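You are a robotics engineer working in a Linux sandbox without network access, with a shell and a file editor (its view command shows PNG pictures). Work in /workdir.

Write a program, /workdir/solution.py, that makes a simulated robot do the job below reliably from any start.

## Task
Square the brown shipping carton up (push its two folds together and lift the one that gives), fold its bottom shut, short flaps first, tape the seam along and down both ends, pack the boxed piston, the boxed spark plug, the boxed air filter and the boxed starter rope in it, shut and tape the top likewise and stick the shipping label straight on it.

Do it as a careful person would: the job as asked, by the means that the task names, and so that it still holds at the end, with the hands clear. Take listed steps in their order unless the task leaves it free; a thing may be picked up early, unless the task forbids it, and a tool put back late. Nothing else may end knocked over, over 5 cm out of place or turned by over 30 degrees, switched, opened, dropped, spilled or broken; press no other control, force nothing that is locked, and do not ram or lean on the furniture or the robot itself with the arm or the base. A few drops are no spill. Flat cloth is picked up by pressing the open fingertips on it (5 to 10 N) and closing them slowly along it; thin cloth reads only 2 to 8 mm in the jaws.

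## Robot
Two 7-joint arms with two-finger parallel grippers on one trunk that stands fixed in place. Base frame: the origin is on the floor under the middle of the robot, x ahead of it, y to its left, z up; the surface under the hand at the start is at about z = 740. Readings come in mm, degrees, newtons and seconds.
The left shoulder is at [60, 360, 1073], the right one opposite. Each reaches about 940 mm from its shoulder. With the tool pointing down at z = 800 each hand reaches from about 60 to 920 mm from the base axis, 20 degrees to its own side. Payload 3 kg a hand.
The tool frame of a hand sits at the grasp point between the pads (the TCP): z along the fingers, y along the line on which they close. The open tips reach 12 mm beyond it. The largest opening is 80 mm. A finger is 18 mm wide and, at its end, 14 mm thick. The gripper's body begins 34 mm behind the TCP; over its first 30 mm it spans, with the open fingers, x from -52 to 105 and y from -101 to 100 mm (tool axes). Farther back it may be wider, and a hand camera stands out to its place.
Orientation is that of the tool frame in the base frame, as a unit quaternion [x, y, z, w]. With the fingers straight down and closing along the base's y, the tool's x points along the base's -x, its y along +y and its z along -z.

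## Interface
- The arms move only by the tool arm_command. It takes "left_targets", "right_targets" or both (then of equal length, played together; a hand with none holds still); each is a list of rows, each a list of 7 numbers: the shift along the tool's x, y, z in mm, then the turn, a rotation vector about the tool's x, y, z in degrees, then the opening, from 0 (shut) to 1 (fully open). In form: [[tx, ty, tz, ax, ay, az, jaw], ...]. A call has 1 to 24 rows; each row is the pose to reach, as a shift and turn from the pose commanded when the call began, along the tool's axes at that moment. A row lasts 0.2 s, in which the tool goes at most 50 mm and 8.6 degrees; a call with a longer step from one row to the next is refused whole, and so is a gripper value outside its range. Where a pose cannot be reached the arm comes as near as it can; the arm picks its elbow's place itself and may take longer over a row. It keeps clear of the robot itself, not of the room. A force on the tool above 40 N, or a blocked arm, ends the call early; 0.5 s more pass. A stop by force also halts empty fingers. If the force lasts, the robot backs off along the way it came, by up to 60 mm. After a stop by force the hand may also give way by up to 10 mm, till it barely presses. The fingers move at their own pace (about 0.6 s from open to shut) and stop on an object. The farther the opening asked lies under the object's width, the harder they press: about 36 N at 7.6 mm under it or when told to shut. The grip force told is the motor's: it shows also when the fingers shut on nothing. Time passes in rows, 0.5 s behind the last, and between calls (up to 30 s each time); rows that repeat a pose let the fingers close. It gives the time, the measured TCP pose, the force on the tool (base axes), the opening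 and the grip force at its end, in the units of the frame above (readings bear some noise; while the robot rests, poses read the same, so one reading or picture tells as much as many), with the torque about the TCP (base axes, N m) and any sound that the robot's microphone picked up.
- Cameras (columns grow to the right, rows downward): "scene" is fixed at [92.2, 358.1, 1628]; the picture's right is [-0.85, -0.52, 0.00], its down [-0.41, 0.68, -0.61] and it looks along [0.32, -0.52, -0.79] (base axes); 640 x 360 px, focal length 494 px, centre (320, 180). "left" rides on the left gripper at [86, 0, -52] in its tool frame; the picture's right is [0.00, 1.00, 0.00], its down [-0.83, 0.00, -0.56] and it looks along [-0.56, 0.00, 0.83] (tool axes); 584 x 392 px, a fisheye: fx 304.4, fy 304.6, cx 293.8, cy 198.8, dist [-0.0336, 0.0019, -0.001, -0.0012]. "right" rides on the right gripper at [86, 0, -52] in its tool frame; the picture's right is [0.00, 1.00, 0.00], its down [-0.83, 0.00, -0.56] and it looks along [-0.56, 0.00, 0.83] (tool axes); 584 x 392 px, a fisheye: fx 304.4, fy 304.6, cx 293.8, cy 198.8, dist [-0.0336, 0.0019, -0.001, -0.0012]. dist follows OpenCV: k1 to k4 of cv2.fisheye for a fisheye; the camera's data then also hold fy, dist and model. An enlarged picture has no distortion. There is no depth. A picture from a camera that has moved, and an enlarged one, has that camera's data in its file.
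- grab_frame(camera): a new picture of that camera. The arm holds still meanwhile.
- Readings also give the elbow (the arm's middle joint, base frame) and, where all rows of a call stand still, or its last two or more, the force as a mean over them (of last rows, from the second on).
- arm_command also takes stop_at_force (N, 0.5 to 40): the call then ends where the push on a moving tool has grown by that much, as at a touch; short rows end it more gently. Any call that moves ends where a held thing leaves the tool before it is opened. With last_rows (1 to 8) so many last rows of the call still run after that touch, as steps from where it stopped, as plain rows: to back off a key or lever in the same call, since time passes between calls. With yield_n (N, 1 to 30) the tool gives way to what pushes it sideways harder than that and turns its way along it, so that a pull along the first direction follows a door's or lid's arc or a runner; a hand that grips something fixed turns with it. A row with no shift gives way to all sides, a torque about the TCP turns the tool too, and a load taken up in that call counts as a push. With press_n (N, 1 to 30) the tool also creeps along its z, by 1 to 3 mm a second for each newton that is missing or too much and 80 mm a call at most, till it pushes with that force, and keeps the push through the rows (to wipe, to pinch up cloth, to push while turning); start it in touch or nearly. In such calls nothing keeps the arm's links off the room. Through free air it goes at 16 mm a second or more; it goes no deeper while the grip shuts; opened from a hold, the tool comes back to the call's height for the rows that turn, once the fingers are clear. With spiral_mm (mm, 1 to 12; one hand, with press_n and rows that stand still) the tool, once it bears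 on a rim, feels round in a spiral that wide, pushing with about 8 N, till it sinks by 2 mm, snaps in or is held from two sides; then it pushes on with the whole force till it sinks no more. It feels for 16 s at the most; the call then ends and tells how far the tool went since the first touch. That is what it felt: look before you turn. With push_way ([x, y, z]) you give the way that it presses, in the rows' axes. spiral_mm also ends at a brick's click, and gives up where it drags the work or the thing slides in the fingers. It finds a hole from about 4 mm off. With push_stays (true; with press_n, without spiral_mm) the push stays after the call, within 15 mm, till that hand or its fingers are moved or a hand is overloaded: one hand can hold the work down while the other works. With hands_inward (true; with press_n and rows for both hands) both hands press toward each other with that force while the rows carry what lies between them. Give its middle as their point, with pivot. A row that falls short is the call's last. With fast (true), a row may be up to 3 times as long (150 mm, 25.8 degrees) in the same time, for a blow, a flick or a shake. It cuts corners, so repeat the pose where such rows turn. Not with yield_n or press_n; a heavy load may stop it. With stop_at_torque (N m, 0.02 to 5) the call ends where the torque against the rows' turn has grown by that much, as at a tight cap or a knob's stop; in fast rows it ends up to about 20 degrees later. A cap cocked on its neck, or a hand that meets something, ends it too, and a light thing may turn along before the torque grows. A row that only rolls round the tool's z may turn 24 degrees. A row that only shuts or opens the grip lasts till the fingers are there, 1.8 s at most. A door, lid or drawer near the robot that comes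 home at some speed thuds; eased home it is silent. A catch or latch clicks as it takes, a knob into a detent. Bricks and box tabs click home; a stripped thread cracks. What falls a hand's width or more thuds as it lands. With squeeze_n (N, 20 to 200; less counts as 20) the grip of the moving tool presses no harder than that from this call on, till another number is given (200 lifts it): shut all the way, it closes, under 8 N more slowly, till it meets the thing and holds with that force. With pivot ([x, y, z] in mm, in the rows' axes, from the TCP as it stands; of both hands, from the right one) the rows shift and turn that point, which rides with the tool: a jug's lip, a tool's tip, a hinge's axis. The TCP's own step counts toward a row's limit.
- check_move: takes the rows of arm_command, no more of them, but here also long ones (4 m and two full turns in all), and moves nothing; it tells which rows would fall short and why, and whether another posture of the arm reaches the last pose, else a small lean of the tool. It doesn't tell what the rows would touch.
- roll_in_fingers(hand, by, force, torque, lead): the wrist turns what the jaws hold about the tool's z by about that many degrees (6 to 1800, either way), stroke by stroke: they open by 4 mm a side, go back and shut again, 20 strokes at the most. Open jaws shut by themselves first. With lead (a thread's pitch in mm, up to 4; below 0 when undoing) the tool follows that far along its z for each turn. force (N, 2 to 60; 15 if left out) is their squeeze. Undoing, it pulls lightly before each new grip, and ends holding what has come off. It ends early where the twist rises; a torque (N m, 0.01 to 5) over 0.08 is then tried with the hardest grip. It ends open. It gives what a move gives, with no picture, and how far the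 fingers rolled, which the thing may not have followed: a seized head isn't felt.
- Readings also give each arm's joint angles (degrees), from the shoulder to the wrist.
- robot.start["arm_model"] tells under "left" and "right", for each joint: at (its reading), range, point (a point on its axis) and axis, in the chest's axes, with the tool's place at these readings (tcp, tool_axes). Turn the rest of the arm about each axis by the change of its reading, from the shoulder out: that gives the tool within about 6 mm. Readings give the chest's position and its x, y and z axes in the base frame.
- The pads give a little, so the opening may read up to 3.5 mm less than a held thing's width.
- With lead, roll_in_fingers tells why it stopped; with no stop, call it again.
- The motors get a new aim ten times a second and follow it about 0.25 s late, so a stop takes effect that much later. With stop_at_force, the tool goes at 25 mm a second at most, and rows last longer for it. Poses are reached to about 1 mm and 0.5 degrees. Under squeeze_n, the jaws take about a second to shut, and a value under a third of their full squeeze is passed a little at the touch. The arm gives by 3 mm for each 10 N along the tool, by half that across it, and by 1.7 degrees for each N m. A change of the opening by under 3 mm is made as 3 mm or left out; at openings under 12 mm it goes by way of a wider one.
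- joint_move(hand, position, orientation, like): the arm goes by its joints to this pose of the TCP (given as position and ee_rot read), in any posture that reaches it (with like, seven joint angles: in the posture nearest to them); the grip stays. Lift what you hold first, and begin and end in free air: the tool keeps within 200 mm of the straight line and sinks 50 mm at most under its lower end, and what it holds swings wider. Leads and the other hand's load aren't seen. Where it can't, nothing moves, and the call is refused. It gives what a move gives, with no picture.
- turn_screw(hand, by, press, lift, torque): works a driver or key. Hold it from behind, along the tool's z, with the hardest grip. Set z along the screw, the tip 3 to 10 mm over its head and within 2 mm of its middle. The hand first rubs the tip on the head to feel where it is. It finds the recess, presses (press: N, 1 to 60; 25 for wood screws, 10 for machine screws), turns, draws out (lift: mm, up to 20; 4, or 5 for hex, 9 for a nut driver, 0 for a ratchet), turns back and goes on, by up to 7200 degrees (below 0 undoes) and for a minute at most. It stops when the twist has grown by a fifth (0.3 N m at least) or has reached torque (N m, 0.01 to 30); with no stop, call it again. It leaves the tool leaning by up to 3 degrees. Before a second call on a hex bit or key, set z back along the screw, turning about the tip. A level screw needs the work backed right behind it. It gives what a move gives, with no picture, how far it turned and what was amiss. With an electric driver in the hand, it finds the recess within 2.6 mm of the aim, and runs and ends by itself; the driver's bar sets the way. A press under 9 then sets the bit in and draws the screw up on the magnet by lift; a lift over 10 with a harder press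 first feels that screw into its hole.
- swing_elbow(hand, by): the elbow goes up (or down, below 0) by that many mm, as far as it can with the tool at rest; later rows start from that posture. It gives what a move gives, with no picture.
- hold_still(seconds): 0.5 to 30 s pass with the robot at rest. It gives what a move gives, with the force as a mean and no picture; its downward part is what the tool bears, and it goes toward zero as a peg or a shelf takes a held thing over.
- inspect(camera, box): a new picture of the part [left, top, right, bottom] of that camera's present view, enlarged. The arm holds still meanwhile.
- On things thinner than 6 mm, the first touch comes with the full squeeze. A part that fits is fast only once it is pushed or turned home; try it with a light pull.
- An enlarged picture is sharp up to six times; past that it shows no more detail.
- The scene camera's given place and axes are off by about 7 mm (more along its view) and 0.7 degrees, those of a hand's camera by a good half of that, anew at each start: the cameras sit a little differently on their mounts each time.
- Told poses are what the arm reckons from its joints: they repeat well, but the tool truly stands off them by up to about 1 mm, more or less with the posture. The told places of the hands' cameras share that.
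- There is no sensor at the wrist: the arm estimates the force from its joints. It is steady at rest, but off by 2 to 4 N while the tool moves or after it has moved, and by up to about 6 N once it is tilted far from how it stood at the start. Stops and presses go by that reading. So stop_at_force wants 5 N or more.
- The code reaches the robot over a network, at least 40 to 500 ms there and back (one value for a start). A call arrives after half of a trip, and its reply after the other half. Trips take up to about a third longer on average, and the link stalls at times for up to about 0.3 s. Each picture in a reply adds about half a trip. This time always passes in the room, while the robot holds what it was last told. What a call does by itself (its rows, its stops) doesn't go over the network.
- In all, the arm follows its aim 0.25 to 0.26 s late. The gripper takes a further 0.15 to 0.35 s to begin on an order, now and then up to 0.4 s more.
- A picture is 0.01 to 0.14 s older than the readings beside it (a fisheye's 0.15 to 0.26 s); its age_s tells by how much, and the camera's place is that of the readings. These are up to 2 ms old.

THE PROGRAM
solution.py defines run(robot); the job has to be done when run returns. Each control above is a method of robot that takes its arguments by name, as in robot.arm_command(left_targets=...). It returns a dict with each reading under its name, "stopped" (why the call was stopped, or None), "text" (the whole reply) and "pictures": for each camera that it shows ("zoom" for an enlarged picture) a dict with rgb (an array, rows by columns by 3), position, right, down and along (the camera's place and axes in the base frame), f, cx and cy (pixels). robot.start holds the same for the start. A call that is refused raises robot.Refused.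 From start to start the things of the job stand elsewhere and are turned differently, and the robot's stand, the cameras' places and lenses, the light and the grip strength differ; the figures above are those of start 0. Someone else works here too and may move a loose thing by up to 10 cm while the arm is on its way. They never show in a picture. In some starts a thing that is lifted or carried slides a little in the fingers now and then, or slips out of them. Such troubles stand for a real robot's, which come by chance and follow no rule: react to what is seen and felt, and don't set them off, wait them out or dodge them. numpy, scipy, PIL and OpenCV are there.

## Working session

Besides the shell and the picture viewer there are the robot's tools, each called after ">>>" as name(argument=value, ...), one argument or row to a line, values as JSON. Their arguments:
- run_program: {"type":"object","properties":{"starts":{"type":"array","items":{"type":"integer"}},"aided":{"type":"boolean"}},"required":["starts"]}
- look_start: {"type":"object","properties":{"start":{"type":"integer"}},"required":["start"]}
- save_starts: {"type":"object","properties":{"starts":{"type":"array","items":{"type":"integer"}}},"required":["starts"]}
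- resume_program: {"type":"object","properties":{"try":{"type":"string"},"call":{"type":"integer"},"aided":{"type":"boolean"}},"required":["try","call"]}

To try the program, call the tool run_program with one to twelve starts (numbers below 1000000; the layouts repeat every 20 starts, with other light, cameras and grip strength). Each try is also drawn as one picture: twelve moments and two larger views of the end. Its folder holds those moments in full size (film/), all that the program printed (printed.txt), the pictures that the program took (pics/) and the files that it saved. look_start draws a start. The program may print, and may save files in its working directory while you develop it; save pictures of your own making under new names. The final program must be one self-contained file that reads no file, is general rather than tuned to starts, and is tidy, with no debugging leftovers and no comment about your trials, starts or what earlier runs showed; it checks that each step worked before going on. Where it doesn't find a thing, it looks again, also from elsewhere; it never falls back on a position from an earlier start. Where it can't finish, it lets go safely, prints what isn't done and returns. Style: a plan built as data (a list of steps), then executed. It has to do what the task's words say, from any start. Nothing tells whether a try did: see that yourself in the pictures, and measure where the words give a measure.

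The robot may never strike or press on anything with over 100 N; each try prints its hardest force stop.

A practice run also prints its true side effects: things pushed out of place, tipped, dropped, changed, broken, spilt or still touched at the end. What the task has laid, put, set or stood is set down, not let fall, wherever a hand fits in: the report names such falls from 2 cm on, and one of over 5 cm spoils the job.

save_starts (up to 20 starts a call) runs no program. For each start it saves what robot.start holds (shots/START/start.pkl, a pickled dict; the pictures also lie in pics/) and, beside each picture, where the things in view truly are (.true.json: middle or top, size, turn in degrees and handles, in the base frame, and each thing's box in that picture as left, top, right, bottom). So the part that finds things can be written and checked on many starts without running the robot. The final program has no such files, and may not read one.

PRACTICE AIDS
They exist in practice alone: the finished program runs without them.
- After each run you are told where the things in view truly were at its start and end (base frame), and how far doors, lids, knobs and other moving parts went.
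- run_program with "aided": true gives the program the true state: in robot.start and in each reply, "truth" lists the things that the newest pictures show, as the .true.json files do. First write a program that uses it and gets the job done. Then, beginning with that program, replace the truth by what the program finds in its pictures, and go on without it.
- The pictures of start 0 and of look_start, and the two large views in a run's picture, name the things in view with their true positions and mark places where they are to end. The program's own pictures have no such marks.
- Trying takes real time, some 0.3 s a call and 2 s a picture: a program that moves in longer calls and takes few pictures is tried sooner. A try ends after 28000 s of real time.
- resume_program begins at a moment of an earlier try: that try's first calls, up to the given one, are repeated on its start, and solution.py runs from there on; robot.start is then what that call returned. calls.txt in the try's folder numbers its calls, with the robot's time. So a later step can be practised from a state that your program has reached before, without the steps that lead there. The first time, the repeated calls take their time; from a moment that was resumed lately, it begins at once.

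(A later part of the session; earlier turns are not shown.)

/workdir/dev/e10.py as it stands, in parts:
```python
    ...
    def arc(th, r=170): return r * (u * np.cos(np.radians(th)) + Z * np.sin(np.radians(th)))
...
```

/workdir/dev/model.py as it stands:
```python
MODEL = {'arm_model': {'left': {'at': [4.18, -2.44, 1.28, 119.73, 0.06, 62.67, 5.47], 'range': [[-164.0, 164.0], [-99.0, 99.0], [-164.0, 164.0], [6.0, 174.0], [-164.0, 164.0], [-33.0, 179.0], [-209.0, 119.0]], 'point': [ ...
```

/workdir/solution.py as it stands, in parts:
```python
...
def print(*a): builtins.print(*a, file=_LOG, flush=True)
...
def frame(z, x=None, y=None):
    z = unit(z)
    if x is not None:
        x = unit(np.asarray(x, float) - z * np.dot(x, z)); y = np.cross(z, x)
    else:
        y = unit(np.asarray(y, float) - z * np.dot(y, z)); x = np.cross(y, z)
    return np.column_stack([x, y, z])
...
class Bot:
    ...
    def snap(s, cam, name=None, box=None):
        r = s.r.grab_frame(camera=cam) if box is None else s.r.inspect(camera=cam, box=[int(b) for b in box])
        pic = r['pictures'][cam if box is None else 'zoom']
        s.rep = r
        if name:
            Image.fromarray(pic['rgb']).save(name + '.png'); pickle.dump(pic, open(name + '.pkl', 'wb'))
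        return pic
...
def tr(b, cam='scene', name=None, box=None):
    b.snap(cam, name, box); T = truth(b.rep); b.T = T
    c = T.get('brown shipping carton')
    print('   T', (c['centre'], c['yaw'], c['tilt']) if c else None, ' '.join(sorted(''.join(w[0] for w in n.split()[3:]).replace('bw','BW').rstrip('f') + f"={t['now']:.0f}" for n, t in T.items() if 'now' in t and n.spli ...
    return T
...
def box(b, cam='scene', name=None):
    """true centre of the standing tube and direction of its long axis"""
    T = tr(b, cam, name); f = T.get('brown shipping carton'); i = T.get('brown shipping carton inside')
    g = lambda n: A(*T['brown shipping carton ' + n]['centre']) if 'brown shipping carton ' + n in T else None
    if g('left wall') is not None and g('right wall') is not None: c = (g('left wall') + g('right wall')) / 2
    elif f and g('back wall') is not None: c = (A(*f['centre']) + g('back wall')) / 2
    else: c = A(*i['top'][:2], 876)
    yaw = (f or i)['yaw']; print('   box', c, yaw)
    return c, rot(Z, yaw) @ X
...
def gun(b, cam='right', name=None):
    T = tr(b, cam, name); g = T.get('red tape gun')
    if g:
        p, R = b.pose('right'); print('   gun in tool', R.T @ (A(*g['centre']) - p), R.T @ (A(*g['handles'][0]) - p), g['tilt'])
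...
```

```bash
cd /workdir
mkdir -p src; cat > src/core.py <<'EOF'
"""Erects a shipping carton, packs it, tapes it shut and labels it. Lengths in mm, angles in degrees."""
from collections import namedtuple

import cv2
import numpy as np
from scipy.ndimage import map_coordinates
from scipy.optimize import least_squares
from scipy.spatial.transform import Rotation

# ---------------------------------------------------------------- geometry

X, Y, Z = np.eye(3)
SIDES = ('left', 'right')
TABLE = 740.0
TIP, TIP_X, TIP_Y = 12.4, 8.7, 13.5     # a fingertip's reach past the TCP, half width and thickness


class Trouble(Exception):
    """Something did not go as planned."""


def vec(*values):
    return np.array(values, float)


def unit(v):
    return v / np.linalg.norm(v)


def sin(angle):
    return np.sin(np.radians(angle))


def cos(angle):
    return np.cos(np.radians(angle))


def heading(yaw):
    return vec(cos(yaw), sin(yaw), 0)


def yaw_of(v):
    return np.degrees(np.arctan2(v[1], v[0]))


def wrap(angle, period=360):
    return (angle + period / 2) % period - period / 2


def level(p, z):
    return vec(p[0], p[1], z)


def turn(axis, angle):
    return Rotation.from_rotvec(unit(axis) * np.radians(angle)).as_matrix()


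def tool_axes(along, camera):
    """Orientation with the fingers along one direction and the camera's side toward another."""
    z = unit(along)
    x = unit(camera - z * (camera @ z))
    return np.column_stack([x, np.cross(z, x), z])


class Pose(namedtuple('Pose', 'p R jaw')):
    """Place, orientation and opening of a hand."""

    def by(self, shift):
        return self._replace(p=self.p + shift)

    def at(self, z):
        return self._replace(p=level(self.p, z))

    def opened(self, jaw):
        return self._replace(jaw=jaw)

    def gap(self, other):
        return np.linalg.norm(other.p - self.p), np.degrees(Rotation.from_matrix(self.R.T @ other.R).magnitude())

    def toward(self, other, steps):
        twist = Rotation.from_matrix(self.R.T @ other.R).as_rotvec()
        return [Pose(self.p + k * (other.p - self.p), self.R @ Rotation.from_rotvec(k * twist).as_matrix(), other.jaw)
                for k in np.arange(1, steps + 1) / steps]


def steps_between(a, b, mm, degrees):
    length, angle = a.gap(b)
    return int(np.ceil(max(1, length / mm, angle / degrees)))


def on_wall(point, normal, back, tilt, jaw):
    """Both fingertips set edge-on against a wall, the hand coming from `back` and leaning off the wall by tilt."""
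    R = tool_axes(-back * cos(tilt) - normal * sin(tilt), normal * cos(tilt) - back * sin(tilt))
    return Pose(point - R @ vec(TIP_X * np.clip((tilt - 90) / 5, -1, 1), 0, TIP), R, jaw)


# ---------------------------------------------------------------- arms

class Arm:
    """Kinematics of one arm for many postures at once; foretells how it follows a path."""

    def __init__(self, start, side):
        model, chest = start['arm_model'][side], vec(*start['chest position'])
        self.at = vec(*model['at'])
        self.low, self.high = np.array(model['range'], float).T
        self.points = np.array(model['point']) + chest
        self.axes = np.array([unit(vec(*axis)) for axis in model['axis']])
        self.tcp, self.R = vec(*model['tcp']) + chest, np.array(model['tool_axes']).T

    def forward(self, Q):
        R, shift, points, axes = np.tile(np.eye(3), (len(Q), 1, 1)), 0, [], []
        for i in range(7):
            points.append(R @ self.points[i] + shift)
            axes.append(R @ self.axes[i])
            R = R @ Rotation.from_rotvec(np.radians(Q[:, i:i + 1] - self.at[i]) * self.axes[i]).as_matrix()
            shift = points[-1] - R @ self.points[i]
        return R @ self.tcp + shift, R @ self.R, np.stack(points, 1), np.stack(axes, 1)

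    def step(self, Q, pose, damping=1e-5):
        p, R, points, axes = self.forward(Q)
        error = np.c_[(pose.p - p) / 1000, Rotation.from_matrix(pose.R @ R.transpose(0, 2, 1)).as_rotvec()]
        J = np.concatenate([np.cross(axes, p[:, None] - points) / 1000, axes], 2)
        change = np.degrees(J @ np.linalg.solve(J.transpose(0, 2, 1) @ J + damping * np.eye(6), error[..., None]))[..., 0]
        size = abs(change).max(1)
        return Q + change * np.minimum(1, 25 / (size + 1e-9))[:, None], size

    def balls(self, Q):
        """The links as balls: centres (posture, ball, xyz) and radii."""
        p, R, points, axes = self.forward(Q)
        rods = [(points[:, 1], points[:, 2], 68, 5), (points[:, 3] - 40 * axes[:, 3], points[:, 3] + 40 * axes[:, 3], 60, 2),
                (points[:, 4] - 384 * axes[:, 4], points[:, 4], 60, 7),
                (points[:, 4] - 45 * axes[:, 5], points[:, 4] + 45 * axes[:, 5], 55, 2),
                (p + R @ vec(0, 0, -245), p + R @ vec(0, 0, -125), 50, 3),
                (p + R @ vec(0, -72, -68), p + R @ vec(0, 72, -68), 34, 4),
                (p + R @ vec(-40, 0, -64), p + R @ vec(96, 0, -64), 24, 3)]
        centres = [a + k * (b - a) for a, b, _, n in rods for k in np.linspace(0, 1, n)]
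        return np.stack(centres, 1), np.repeat([rod[2] for rod in rods], [rod[3] for rod in rods])

    def comfort(self, Q, avoid):
        """Margin to joint ends, wrist singularity, table, side wall, mast and the balls in `avoid`."""
        centres, radii = self.balls(Q)
        elbow, wrist = centres[:, 5:7].mean(1), centres[:, 14:16]
        margins = [np.minimum(Q - self.low, self.high - Q).min(1), Q[:, 5] - 3, (elbow[:, 2] - 1020) / 4,
                   (480 - elbow[:, 1]) / 3, (wrist[..., 2].min(1) - 820) / 2,
                   (np.hypot(centres[..., 0], centres[..., 1]) - radii - 60).min(1) / 3]
        if avoid is not None:
            apart = np.linalg.norm(centres[:, :, None] - avoid[0], axis=3) - radii[:, None] - avoid[1]
            margins.append(apart.min((1, 2)) / 3)
        return np.min(margins, 0)

    def follow(self, Q, path, avoid=None):
        """Postures at the path's poses, with the least and the mean comfort on the way."""
        trace, margins = [Q], [self.comfort(Q, avoid)]
        for a, b in zip(path, path[1:]):
            for pose in a.toward(b, steps_between(a, b, 25, 6)):
                Q, size = self.step(Q, pose)
                Q, rest = self.step(Q, pose)
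                margins.append(np.min([self.comfort(Q, avoid), 45 - 1.2 * size, 40 - 10 * rest], 0))
            trace.append(Q)
        return np.stack(trace, 1), np.min(margins, 0), np.mean(margins, 0)

    def best_posture(self, path, now, avoid=None):
        Q = np.random.default_rng(0).uniform([-70, -20, -70, 70, -130, 10, -190], [70, 50, 70, 160, 130, 150, 100], (120, 7))
        for i in range(30):
            Q, size = self.step(Q, path[0], 1e-2 if i < 15 else 1e-5)
            Q = np.clip(Q, self.low, self.high)
        Q = Q[size < .1]
        if not len(Q):
            return now, -99
        _, least, mean = self.follow(Q, path, avoid)
        best = np.argmax(np.minimum(least, 22) + .05 * mean - .015 * abs(Q[:, 2]) - .015 * abs(Q - now).max(1))
        return Q[best], least[best]


class Hands:
    """Moves the hands along poses given in the base frame."""

    def __init__(self, robot):
        self.robot, self.reply = robot, robot.start
        self.arms = {side: Arm(robot.start, side) for side in SIDES}
        self.aim = {side: self.pose(side) for side in SIDES}

    def pose(self, side):
        R = Rotation.from_quat(self.reply[side + '_ee_rot']).as_matrix()
        return Pose(vec(*self.reply[side + '_position']), R, self.reply[side + '_gripper_width'])

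    def force(self, side):
        return vec(*self.reply[side + '_wrist_force'])

    def joints(self, side):
        return vec(*self.reply[side + '_joint angles'])

    def adopt(self, side):
        self.aim[side] = self.pose(side).opened(self.aim[side].jaw)

    def move(self, speed=45, spin=8, touch=None, loose=False, **paths):
        """Plays the hands' paths together, at most `speed` mm and `spin` degrees a row.

        With `touch` (N) the move ends at a contact and tells so. With `loose` it goes on where
        something leaves the fingers. Any other stop is Trouble.
        """
        sides = list(paths)
        rows, last = [], [self.aim[side] for side in sides]
        for poses in zip(*paths.values()):
            n = max(steps_between(a, b, speed, spin) for a, b in zip(last, poses))
            rows += zip(*(a.toward(b, n) for a, b in zip(last, poses)))
            last = poses
        while rows:
            starts = [self.aim[side] for side in sides]
            n = next((i for i, row in enumerate(rows[:24]) if any(a.gap(b)[1] > 150 for a, b in zip(starts, row))), 24)
            call, rows = rows[:n], rows[n:]
            args = {'stop_at_force': touch} if touch else {}
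            for side, start, poses in zip(sides, starts, zip(*call)):
                args[side + '_targets'] = [np.r_[start.R.T @ (q.p - start.p), Rotation.from_matrix(start.R.T @ q.R).as_rotvec(degrees=True),
                                                 np.clip(q.jaw / 80, 0, 1)].tolist() for q in poses]
                self.aim[side] = poses[-1]
            self.reply = self.robot.arm_command(**args)
            why = self.reply['stopped'] or ('out of reach' if 'out of reach' in self.reply['text'] else None)
            if why:
                for side in sides:
                    self.adopt(side)
                if touch and 'as much as was asked' in why:
                    return True
                if not (loose and 'left the tool' in why):
                    raise Trouble(why)
                rest = [call[-1]] + rows
                return self.move(speed, spin, touch, loose, **dict(zip(sides, zip(*rest))))
        return False

    def go(self, side, *path, **options):
        return self.move(**{side: path}, **options)

    def both(self, *pairs, **options):
        return self.move(**dict(zip(SIDES, zip(*pairs))), **options)

    def shift(self, side, by, **options):
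        return self.go(side, self.aim[side].by(by), **options)

    def set_jaw(self, side, jaw, rows=4):
        self.go(side, *[self.aim[side].opened(jaw)] * rows, loose=True)

    def ready(self, side, path, avoid=None):
        """Brings a raised hand to the path's first pose, in a posture from which the arm can follow the rest."""
        arm, now = self.arms[side], self.joints(side)
        if avoid is None:
            other = SIDES[side == 'left']
            centres, radii = self.arms[other].balls(self.joints(other)[None])
            avoid = centres[0], radii
        direct = arm.follow(now[None], [self.aim[side], *path], avoid)[1][0]
        if direct < 14:
            posture, margin = arm.best_posture(path, now, avoid)
            if max(direct, margin) < 0:
                raise Trouble(f'the {side} arm has no posture for this')
            if margin > direct + 3:
                self.reply = self.robot.joint_move(hand=side, position=path[0].p.tolist(), like=posture.tolist(),
                                                   orientation=Rotation.from_matrix(path[0].R).as_quat().tolist())
                self.adopt(side)
                if self.reply['stopped']:
                    raise Trouble(self.reply['stopped'])
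                if abs(self.aim[side].jaw - path[0].jaw) < 1 and max(self.aim[side].gap(path[0])) < 3:
                    return
        self.go(side, path[0])

EOF
cat > src/skills.py <<'EOF'
# ---------------------------------------------------------------- the job

LENGTH, WIDTH, WALL, FLAP, BOARD = 240.0, 170.0, 102.0, 85.0, 3.5     # between the hinges
ON_FLAPS, UPRIGHT = TABLE + FLAP + WALL / 2, TABLE + BOARD + WALL / 2   # heights of the walls' middle
HIGH = 1130.0                                                           # clears all that is on the table
SQUARE_YAW, TAPING_YAW = 270.0, 230.0
GRIP_TILT = 22.0
PARKED = {'left': Pose(vec(430, 300, HIGH), tool_axes(-Z, -X), 80), 'right': Pose(vec(430, -520, HIGH), tool_axes(-Z, -X), 80)}


class Carton(namedtuple('Carton', 'c yaw')):
    """The erected carton: middle of its walls and the heading of its length, toward the right hand."""

    @property
    def along(self):
        return heading(self.yaw)

    @property
    def across(self):
        return heading(self.yaw + 90)

    @property
    def top(self):
        return self.c + (WALL / 2 + BOARD) * Z

    def short_hinge(self, outward):
        return self.c + outward * LENGTH / 2 + (WALL / 2 - 4) * Z

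    def long_hinge(self, outward):
        return self.c + outward * WIDTH / 2 + WALL / 2 * Z


class Job:
    def __init__(self, robot):
        self.hands = Hands(robot)
        self.eyes = Eyes(robot, self.hands)
        self.place = self.carton = self.gun_rest = None

    # ------------------------------------------------------------ small moves

    def lift(self, *sides, speed=35):
        paths = {side: [self.hands.aim[side].at(max(HIGH, self.hands.aim[side].p[2]))] for side in sides}
        self.hands.move(speed=speed, loose=True, **paths)

    def park(self, side):
        if max(self.hands.aim[side].gap(PARKED[side])) > 5:
            self.hands.ready(side, [PARKED[side]])

    def ready_both(self, pairs):
        for side, path in zip(SIDES, zip(*pairs)):
            self.hands.ready(side, [path[0].at(HIGH), *path])

    def see_carton(self, z, state):
        self.carton = self.eyes.carton(Carton(level(self.carton.c, z), self.carton.yaw), state)
        return self.carton

    # ------------------------------------------------------------ erecting

    def survey(self):
        edge = self.eyes.survey()
        self.place = vec(420 + (edge - 230) * 2 / 3, -200, 0)

    def square_up(self):
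        """Squeezes the folds together, lifts the one that gives and bends the tube past square, so that it stays."""
        hands = self.hands
        front, yaw = self.eyes.flat_carton()
        u = heading(yaw)
        fold = level(front - LENGTH / 2 * u, TABLE + BOARD)

        def pair(angle, slide, left_tilt, squeeze, right_tilt, press=0):
            low = fold + slide * u
            inset = squeeze / 2 - BOARD * sin(angle)
            left = on_wall(low + inset * u + (2 * TIP_X * sin(left_tilt) - .5) * Z, -u, Z, left_tilt, 36)
            edge = low + (LENGTH - inset + WIDTH * cos(angle)) * u + (WIDTH * sin(angle) + BOARD - press) * Z
            right = on_wall(edge, u, Z, -right_tilt, 36)
            return left, right.by(8.4 * right.R[:, 2])

        wide = pair(2, 0, 3, -20, 12)
        rising = [pair(*stage) for stage in [
            (2, 0, 3, 22, 12), (7, 0, 3, 22, 12), (12, 0, 3, 18, 12), (20, 8, 3, 12, 14), (30, 16, 3, 10, 18), (45, 40, 3, 8, 24),
            (60, 70, 14, 6, 30), (75, 90, 28, 4, 38), (84, 100, 34, 2, 44, 3), (90, 100, 34, 0, 46, 6)]]
        over = [pair(angle, 100, 0, 0, 46, 6)[1] for angle in (100, 110, 120, 128, 138)]
        self.ready_both([wide] + rising)
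        hands.both([pose.by(40 * Z) for pose in wide], speed=35)
        hands.both(wide, speed=6)
        hands.both(rising[0], speed=3)
        note(self, 'squeezed')
        hands.both(rising[1], speed=2)
        hands.both(*rising[2:], speed=5, spin=2)
        note(self, 'risen')
        hands.shift('left', -30 * u + 10 * Z, speed=5)
        hands.shift('left', -110 * u + 230 * Z, speed=30)
        hands.go('right', *over[:-1], speed=6)
        hands.go('right', over[-1], touch=10)
        note(self, 'over')
        hands.go('right', *[pair(angle, 100, 0, 0, 46)[1] for angle in (125, 110, 95, 80)], speed=8)
        hands.shift('right', 50 * u + 60 * Z, speed=15)
        self.lift('right')
        self.carton = Carton(level(front + 95 * u, TABLE + WIDTH / 2 + BOARD), yaw % 360)

    def clasp(self, c, yaw, roll, tilt, offset, jaw, squeeze=12):
        """Both hands on the end walls; roll and offset (across, up) turn with the carton about its length."""
        along = heading(yaw)
        back = turn(along, -roll) @ Z
        middle = c + offset[0] * np.cross(back, along) + offset[1] * back
        return [on_wall(middle + side * (LENGTH / 2 + BOARD - squeeze / 2) * along, side * along, back, tilt, jaw) for side in (-1, 1)]

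    def transport(self, stages, offset, jaw):
        """Clasps the carton at the first stage (middle, yaw, roll, tilt), carries it through the others and lets go."""
        hands = self.hands
        pairs = [self.clasp(*stage, offset, jaw) for stage in stages]
        wide, free = (self.clasp(*stage, offset, jaw, -36) for stage in (stages[0], stages[-1]))
        self.ready_both([wide, *pairs, free])
        hands.both([pose.by(30 * Z) for pose in wide], speed=35)
        hands.both(wide, speed=15)
        hands.both(pairs[0], speed=4)
        note(self, 'clasped')
        hands.both(*pairs[1:-1], speed=14, spin=5)
        hands.both(pairs[-1], speed=4)
        note(self, 'set down')
        hands.both(free, speed=6)
        self.lift(*SIDES)

    def stand_up(self):
        """Stands the tube on its top flaps at the work place."""
        tube = self.see_carton(self.carton.c[2], 'lying')
        goal = level(self.place, ON_FLAPS)
        self.transport([(tube.c, tube.yaw, -25, 55), (tube.c + 70 * Z, tube.yaw, -25, 55), (goal + 55 * Z, SQUARE_YAW, 5, 60),
                        (goal + 55 * Z, SQUARE_YAW, 35, 65), (goal + 35 * Z, SQUARE_YAW, 65, 68), (goal + 10 * Z, SQUARE_YAW, 65, 68),
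                        (goal - Z, SQUARE_YAW, 65, 68)], (6, 47), 28)
        self.carton = Carton(goal, SQUARE_YAW)

    def swivel(self, z, state, yaw):
        """Brings the carton to the work place, with its length along yaw."""
        carton, goal = self.see_carton(z, state), level(self.place, z)
        self.transport([(carton.c, carton.yaw, 0, 25), (carton.c + 4 * Z, carton.yaw, 0, 25),
                        ((carton.c + goal) / 2 + 4 * Z, (carton.yaw + yaw) / 2, 0, 25), (goal + 4 * Z, yaw, 0, 25), (goal, yaw, 0, 25)], (0, 28), 50)
        self.carton = Carton(goal, yaw)

    def turn_upright(self):
        """Rolls the carton over, onto its taped bottom."""
        carton, goal = self.see_carton(ON_FLAPS, 'shut'), level(self.place, UPRIGHT)
        high = level(self.place, ON_FLAPS + 55)
        self.transport([(carton.c, carton.yaw, 0, 47), (carton.c + 40 * Z, carton.yaw, 0, 47)]
                       + [(high, SQUARE_YAW, roll, 55 + roll / 3) for roll in range(0, 181, 30)]
                       + [(goal + 10 * Z, SQUARE_YAW, 180, 118), (goal - Z, SQUARE_YAW, 180, 118)], (0, -22), 36)
        self.carton = Carton(goal, SQUARE_YAW)

    # ------------------------------------------------------------ flaps

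    def tip_flap(self, hinge, inward, R, final):
        """Sets the shut fingertips on a standing flap's edge and leads it inward along its arc."""
        def on_edge(angle, lift=0):
            edge = hinge + FLAP * (Z * cos(angle) + inward * sin(angle)) + BOARD * (Z * sin(angle) - inward * cos(angle) / 2)
            return Pose(edge - 7 * inward * sin(angle) ** 8 + (TIP + lift) * Z, R, 0)

        hands = self.hands
        hands.ready('right', [on_edge(0).at(max(HIGH, on_edge(0, 40).p[2])), on_edge(0), on_edge(final)])
        hands.go('right', on_edge(0, 25), speed=35)
        hands.go('right', on_edge(0, 5), speed=8)
        if not hands.go('right', on_edge(0, -7), touch=5):
            raise Trouble('the fingers missed the edge of a flap')
        note(self, 'edge')
        hands.go('right', *[on_edge(angle, lift) for angle, lift in ((5, -2), (10, -2), (20, -1), (30, 0))], speed=5)
        hands.go('right', *[on_edge(angle) for angle in np.linspace(40, final, 5)], speed=8)
        note(self, 'tipped')
        hands.go('right', *[on_edge(angle, 5) for angle in (70, 55, 40)], on_edge(40, 45), speed=18)

    def crease_flap(self, hinge, inward, R):
        """Leads a half folded short flap into the carton and pinches it against its wall, so that it springs back to level."""
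        def leading(angle, reach=48, off=0):
            face = hinge + reach * (Z * cos(angle) + inward * sin(angle)) + (BOARD + off) * (Z * sin(angle) - inward * cos(angle))
            return Pose(face - inward * (28 + TIP_Y * np.clip((95 - angle) / 10, 0, 1)) + TIP * Z, R, 56)

        def pinch(jaw):
            return Pose(hinge + inward * (jaw / 2 - BOARD) + (TIP - 41) * Z, R, jaw)

        hands = self.hands
        first = leading(35, off=8)
        hands.go('right', first.at(hands.aim['right'].p[2]), first, speed=20)
        hands.go('right', *[leading(angle) for angle in (45, 60, 75, 85, 95, 110, 125)], leading(138, 50), speed=7, loose=True)
        note(self, 'led')
        hands.go('right', pinch(40), pinch(40), pinch(30), pinch(30), pinch(23), pinch(23), pinch(23), speed=6, loose=True)
        note(self, 'pinched')
        hands.go('right', *[pinch(56).by(-4 * inward)] * 3, pinch(56).by(-4 * inward + 45 * Z), speed=12, loose=True)
        hands.shift('right', 110 * Z, speed=30)

    def fold_short_flaps(self, z):
        self.park('left')
        for end, state in ((1, 'open'), (-1, 'one short')):
            carton = self.see_carton(z, state)
            outward, R = end * carton.along, tool_axes(-Z, -carton.across)
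            hinge = carton.short_hinge(outward) + 27 * carton.across
            self.tip_flap(hinge, -outward, R, 80)
            self.crease_flap(hinge, -outward, R)
            self.lift('right')

    def fold_long_flaps(self, z):
        self.park('left')
        carton = self.see_carton(z, 'shorts')
        for side in (-1, 1):
            outward = side * carton.across
            self.tip_flap(carton.long_hinge(outward), -outward, tool_axes(-Z, -carton.across), 88)
        self.lift('right')

    # ------------------------------------------------------------ taping

    @staticmethod
    def gun_grip(axes):
        """The hand's orientation on the handle; axes: toward the roller, toward the roll's side, across."""
        return axes @ tool_axes(vec(sin(GRIP_TILT), 0, -cos(GRIP_TILT)), X)

    def take_gun(self):
        hands = self.hands
        grip, yaw = self.eyes.gun()
        pose = Pose(grip, self.gun_grip(turn(Z, yaw)), 46)
        hands.ready('right', [pose.at(HIGH), pose])
        hands.go('right', pose.by(40 * Z), speed=35)
        hands.go('right', pose, speed=8)
        hands.set_jaw('right', 0, 6)
        note(self, 'gun')
        self.gun_rest = pose.opened(0)
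        hands.shift('right', 60 * Z, speed=10)
        hands.go('right', hands.aim['right'].at(HIGH + 80), speed=25)

    def put_gun_back(self):
        hands, rest = self.hands, self.gun_rest
        hands.ready('right', [rest.at(HIGH + 80), rest])
        hands.go('right', rest.by(30 * Z), speed=25)
        hands.go('right', rest.by(-3 * Z), touch=6)
        note(self, 'gun down')
        hands.set_jaw('right', 46)
        hands.shift('right', 40 * Z, speed=12)
        self.lift('right')

    def tape(self, z):
        hands = self.hands
        carton = self.see_carton(z, 'longs')
        t, side = carton.along, -carton.across
        self.take_gun()

        def roller(l, height, lean):
            nose = -(Z * cos(lean) + t * sin(lean))
            trail = Z * sin(lean) - t * cos(lean)
            axes = np.column_stack([nose, trail, np.cross(nose, trail)])
            return Pose(carton.top + l * t + height * Z + axes @ vec(-177, 32, 0), self.gun_grip(axes), 0)

        def holder(point, back, jaw):
            R = tool_axes(-Z * cos(27) - back * sin(27), back)
            return Pose(point - R @ vec(TIP_X, 0, TIP), R, jaw)

        route = [roller(-190, 60, 0), roller(-160, -60, 0), roller(-135, 12, 0), roller(-80, 12, 0), roller(0, 12, 15),
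                 roller(135, 12, 55), roller(135, -80, 55), roller(160, -80, 25), roller(200, 60, 25)]
        hands.ready('right', route)
        arm = hands.arms['right']
        centres, radii = arm.balls(arm.follow(hands.joints('right')[None], route[:4])[0][0])
        straddle = holder(carton.top + 60 * t, unit(side + t), 80)
        aside = holder(carton.top + 15 * t + 64 * side, side, 30)
        hands.ready('left', [straddle.by(150 * side).at(HIGH), straddle.by(90 * Z), straddle, aside],
                    (centres.reshape(-1, 3), np.tile(radii, len(centres))))
        hands.go('left', straddle.by(90 * Z), straddle.by(65 * Z), speed=30)
        hands.go('left', straddle.by(10 * Z), speed=8)
        hands.go('left', straddle.by(-7 * Z), speed=3)
        note(self, 'held')
        hands.go('right', roller(-160, -60, 0), roller(-145, -60, 0), speed=20)
        hands.go('right', roller(-128, -60, 0), speed=2)
        note(self, 'on wall')
        hands.go('right', roller(-128, -3, 0), roller(-129, 5, 0), roller(-127, 10, 0), roller(-120, 10, 0), roller(-100, 9, 0), roller(-80, 8, 0), speed=5)
        note(self, 'on top')
        hands.go('left', straddle.by(25 * Z), aside.by(25 * Z), aside.by(8 * Z), speed=15, spin=6)
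        hands.go('left', aside.by(-8 * Z), speed=3)
        note(self, 'aside')
        hands.go('right', roller(0, 8, 15), roller(112, 8, 55), speed=8, spin=2.5)
        note(self, 'end', 'z1')
        hands.go('right', roller(122, 9, 55), roller(130, 6, 55), roller(133, 0, 55), roller(132, -10, 55), speed=3)
        note(self, 'corner')
        hands.go('right', roller(132, -80, 55), speed=6)
        note(self, 'down', 'z2')
        for lean in (45, 38, 30, 20):
            hands.go('right', roller(120 + max(12, 26 * cos(lean) - 11 * sin(lean)), -80, lean), speed=3, spin=2)
            note(self, lean)
        note(self, 'cut', 'z3')
        hands.go('right', roller(170, -75, 20), speed=4)
        note(self, 'off', 'z4')

EOF
cat > src/dbg.py <<'EOF'
import pickle, builtins, traceback
from PIL import Image
np.set_printoptions(precision=1, suppress=True, linewidth=200)
_LOG = open('log.txt', 'w')
def log(*a): builtins.print(*a, file=_LOG, flush=True)
def truth(rep):
    t = rep.get('truth')
    if isinstance(t, dict): t = t['things']
    return {x['name']: x for x in t or []}
def angles(T):
    c = T.get('brown shipping carton')
    return (f"{c['centre']} {c['yaw']:.0f} {c['tilt']} " if c else '') + ' '.join(sorted(''.join(w[0] for w in n.split()[3:]).rstrip('f') + f"={t['now']:.0f}" for n, t in T.items() if 'now' in t and n.split()[3:] not in (['back', 'wall'],) and (abs(t['now']) > 3.5)))
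class Spy:
    def __init__(s, robot):
        s._r = robot; s.start = dict(robot.start); s.Refused = robot.Refused; s.n = 0
        if 'arm_model' not in s.start: s.start['arm_model'] = MODEL['arm_model']; s.start['chest position'] = MODEL['chest position']
    def __getattr__(s, k):
        f = getattr(s._r, k)
        def call(**kw):
            r = f(**kw); s.n += 1
            if k == 'joint_move': log('   jm', kw['hand'], vec(*r[kw['hand'] + '_joint angles']).round())
            for l in r['text'].split('\n'):
                if l and (('heard' in l) or 'leant' in l or 'out of reach' in l): log('   >', l[:150])
            if r.get('stopped') and 'as much as' not in r['stopped']: log('   STOP', r['stopped'][:110])
            return r
        return call
NOTE = True
def note(job, tag, name=None, at=None):
    h = job.hands; r = h.reply; s = f"[{r['time']:.0f}] {tag}"
    for side in SIDES:
        if h.aim[side].p[2] < HIGH - 5 or h.aim[side].jaw == 0: s += f" | {side[0]} d{h.pose(side).p - h.aim[side].p} F{h.force(side)} w{r[side + '_gripper_width']}"
    if NOTE:
        rep = h.robot.grab_frame(camera='scene'); s += ' | ' + angles(truth(rep))
        if name:
            pic = rep['pictures']['scene']; d = (job.carton.c if at is None else at) - pic['position']; k = pic['f'] / (d @ pic['along'])
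            u, v, w = pic['cx'] + k * (d @ pic['right']), pic['cy'] + k * (d @ pic['down']), 220 * k
            z = h.robot.inspect(camera='scene', box=[int(max(0, u - w)), int(max(0, v - w)), int(min(640, u + w)), int(min(360, v + w))])
            Image.fromarray(z['pictures']['zoom']['rgb']).save(name + '.png')
    log(s)
def start_job(robot):
    job = Job(Spy(robot))
    for side in SIDES:
        if job.hands.reply[side + '_finger_force'] > 15: job.hands.aim[side] = job.hands.aim[side].opened(0)
    return job
def play(job, steps):
    for name, *args in steps:
        log('==', name, *args, f'(call +{job.hands.robot.n})')
        try: getattr(job, name)(*args)
        except Exception:
            log(traceback.format_exc()[-700:]); break

EOF
cat > src/eyes_truth.py <<'EOF'
CAMERA_AT = vec(86, 0, -52)
CAMERA_AXES = np.column_stack([Y, vec(-.827, 0, -.562), vec(-.562, 0, .827)])
def looking(eye, target, down):
    z = unit(target - eye); y = unit(down - z * (down @ z))
    R = np.column_stack([np.cross(y, z), y, z]) @ CAMERA_AXES.T
    return Pose(eye - R @ CAMERA_AT, R, 80)
class Eyes:
    def __init__(self, robot, hands):
        self.robot, self.hands, self.n = robot, hands, 0
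    def shot(self, side, pose, tag):
        self.hands.ready(side, [pose])
        rep = self.robot.grab_frame(camera=side); T = truth(rep); self.n += 1
        pickle.dump((rep['pictures'][side], T, self.hands.pose(side)._asdict()), open(f'v{self.n:02d}_{tag}.pkl', 'wb'))
        return T
    def survey(self):
        T = self.shot('right', looking(vec(450, -480, 1230), vec(500, -480, 740), X), 'survey')
        self.shot('left', looking(vec(480, 200, 1230), vec(530, 200, 740), X), 'survey')
        return T['red tape gun']['centre'][0] - 214
    def flat_carton(self):
        T = self.shot('right', looking(vec(460, -200, 1230), vec(510, -200, 740), X), 'flat'); c = T['brown shipping carton']
        return vec(*c['centre']), c['yaw']
    def carton(self, guess, state):
        T = self.shot('right', looking(level(guess.c - 50 * X, 1300), guess.c + 100 * Z, X), state.replace(' ', '_')); log('   saw', angles(T))
        g = lambda n: vec(*T['brown shipping carton' + n]['centre']) if 'brown shipping carton' + n in T else None
        if g(' left wall') is not None and g(' right wall') is not None: c = (g(' left wall') + g(' right wall')) / 2
        elif g('') is not None and g(' back wall') is not None: c = (g('') + g(' back wall')) / 2
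        else: c = vec(*T['brown shipping carton inside']['top'])
        yaw = (T.get('brown shipping carton') or T['brown shipping carton inside'])['yaw']
        log('   off', c - guess.c, wrap(yaw - guess.yaw, 180))
        return Carton(level(c, guess.c[2]), guess.yaw + wrap(yaw - guess.yaw, 180))
    def gun(self):
        g = self.shot('right', looking(vec(470, -510, 1200), vec(520, -510, 740), X), 'gun')['red tape gun']
        return vec(*g['centre']) + turn(Z, g['yaw']) @ vec(-37.1, -16.9, 0), g['yaw']

EOF
cat > src/mk <<'EOF'
#!/bin/bash
# usage: src/mk eyesfile runfile
cd /workdir; cat src/core.py dev/model.py src/dbg.py src/$1 src/skills.py $2 > solution.py; python3 -m py_compile solution.py && echo ok
EOF
chmod +x src/mk
cat > tmp/r.py <<'EOF'
def run(robot):
    job = start_job(robot)
    play(job, [('survey',), ('square_up',), ('stand_up',), ('fold_short_flaps', ON_FLAPS), ('swivel', ON_FLAPS, 'shorts', TAPING_YAW), ('fold_long_flaps', ON_FLAPS), ('tape', ON_FLAPS)])
EOF
src/mk eyes_truth.py tmp/r.py; head -c 300 dev/model.py
```

```text
ok
MODEL = {'arm_model': {'left': {'at': [4.18, -2.44, 1.28, 119.73, 0.06, 62.67, 5.47], 'range': [[-164.0, 164.0], [-99.0, 99.0], [-164.0, 164.0], [6.0, 174.0], [-164.0, 164.0], [-33.0, 179.0], [-209.0, 119.0]], 'point': [[60.0, 360.0, 0.0], [60.0, 360.0, 0.0], [46.6, 361.0, 315.7], [128.7, 353.1, 319
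```

```bash
cd /workdir; ls; ls src dev tmp | head -120
```

```text
__pycache__
dev
pics
runs
shots
solution.py
src
start0
tmp
dev:
base.py
coll.py
e1.py
e10.py
e11.py
e12.py
e13.py
e14.py
e15.py
e16.py
e17.py
e2.py
e3.py
e4.py
e5.py
e6.py
e7.py
e8.py
e9.py
geo.py
kin.py
lg
lib2.py
mk.sh
model.py
mv
pik.py
plan.py
sq.py
t1.py
t2.py
t3.py
t4.py
t5.py
t6.py

src:
core.py
dbg.py
eyes_truth.py
mk
skills.py

tmp:
a.png
b.png
lay.py
log.txt
mont.py
r.py
scenes.png
t.py
```

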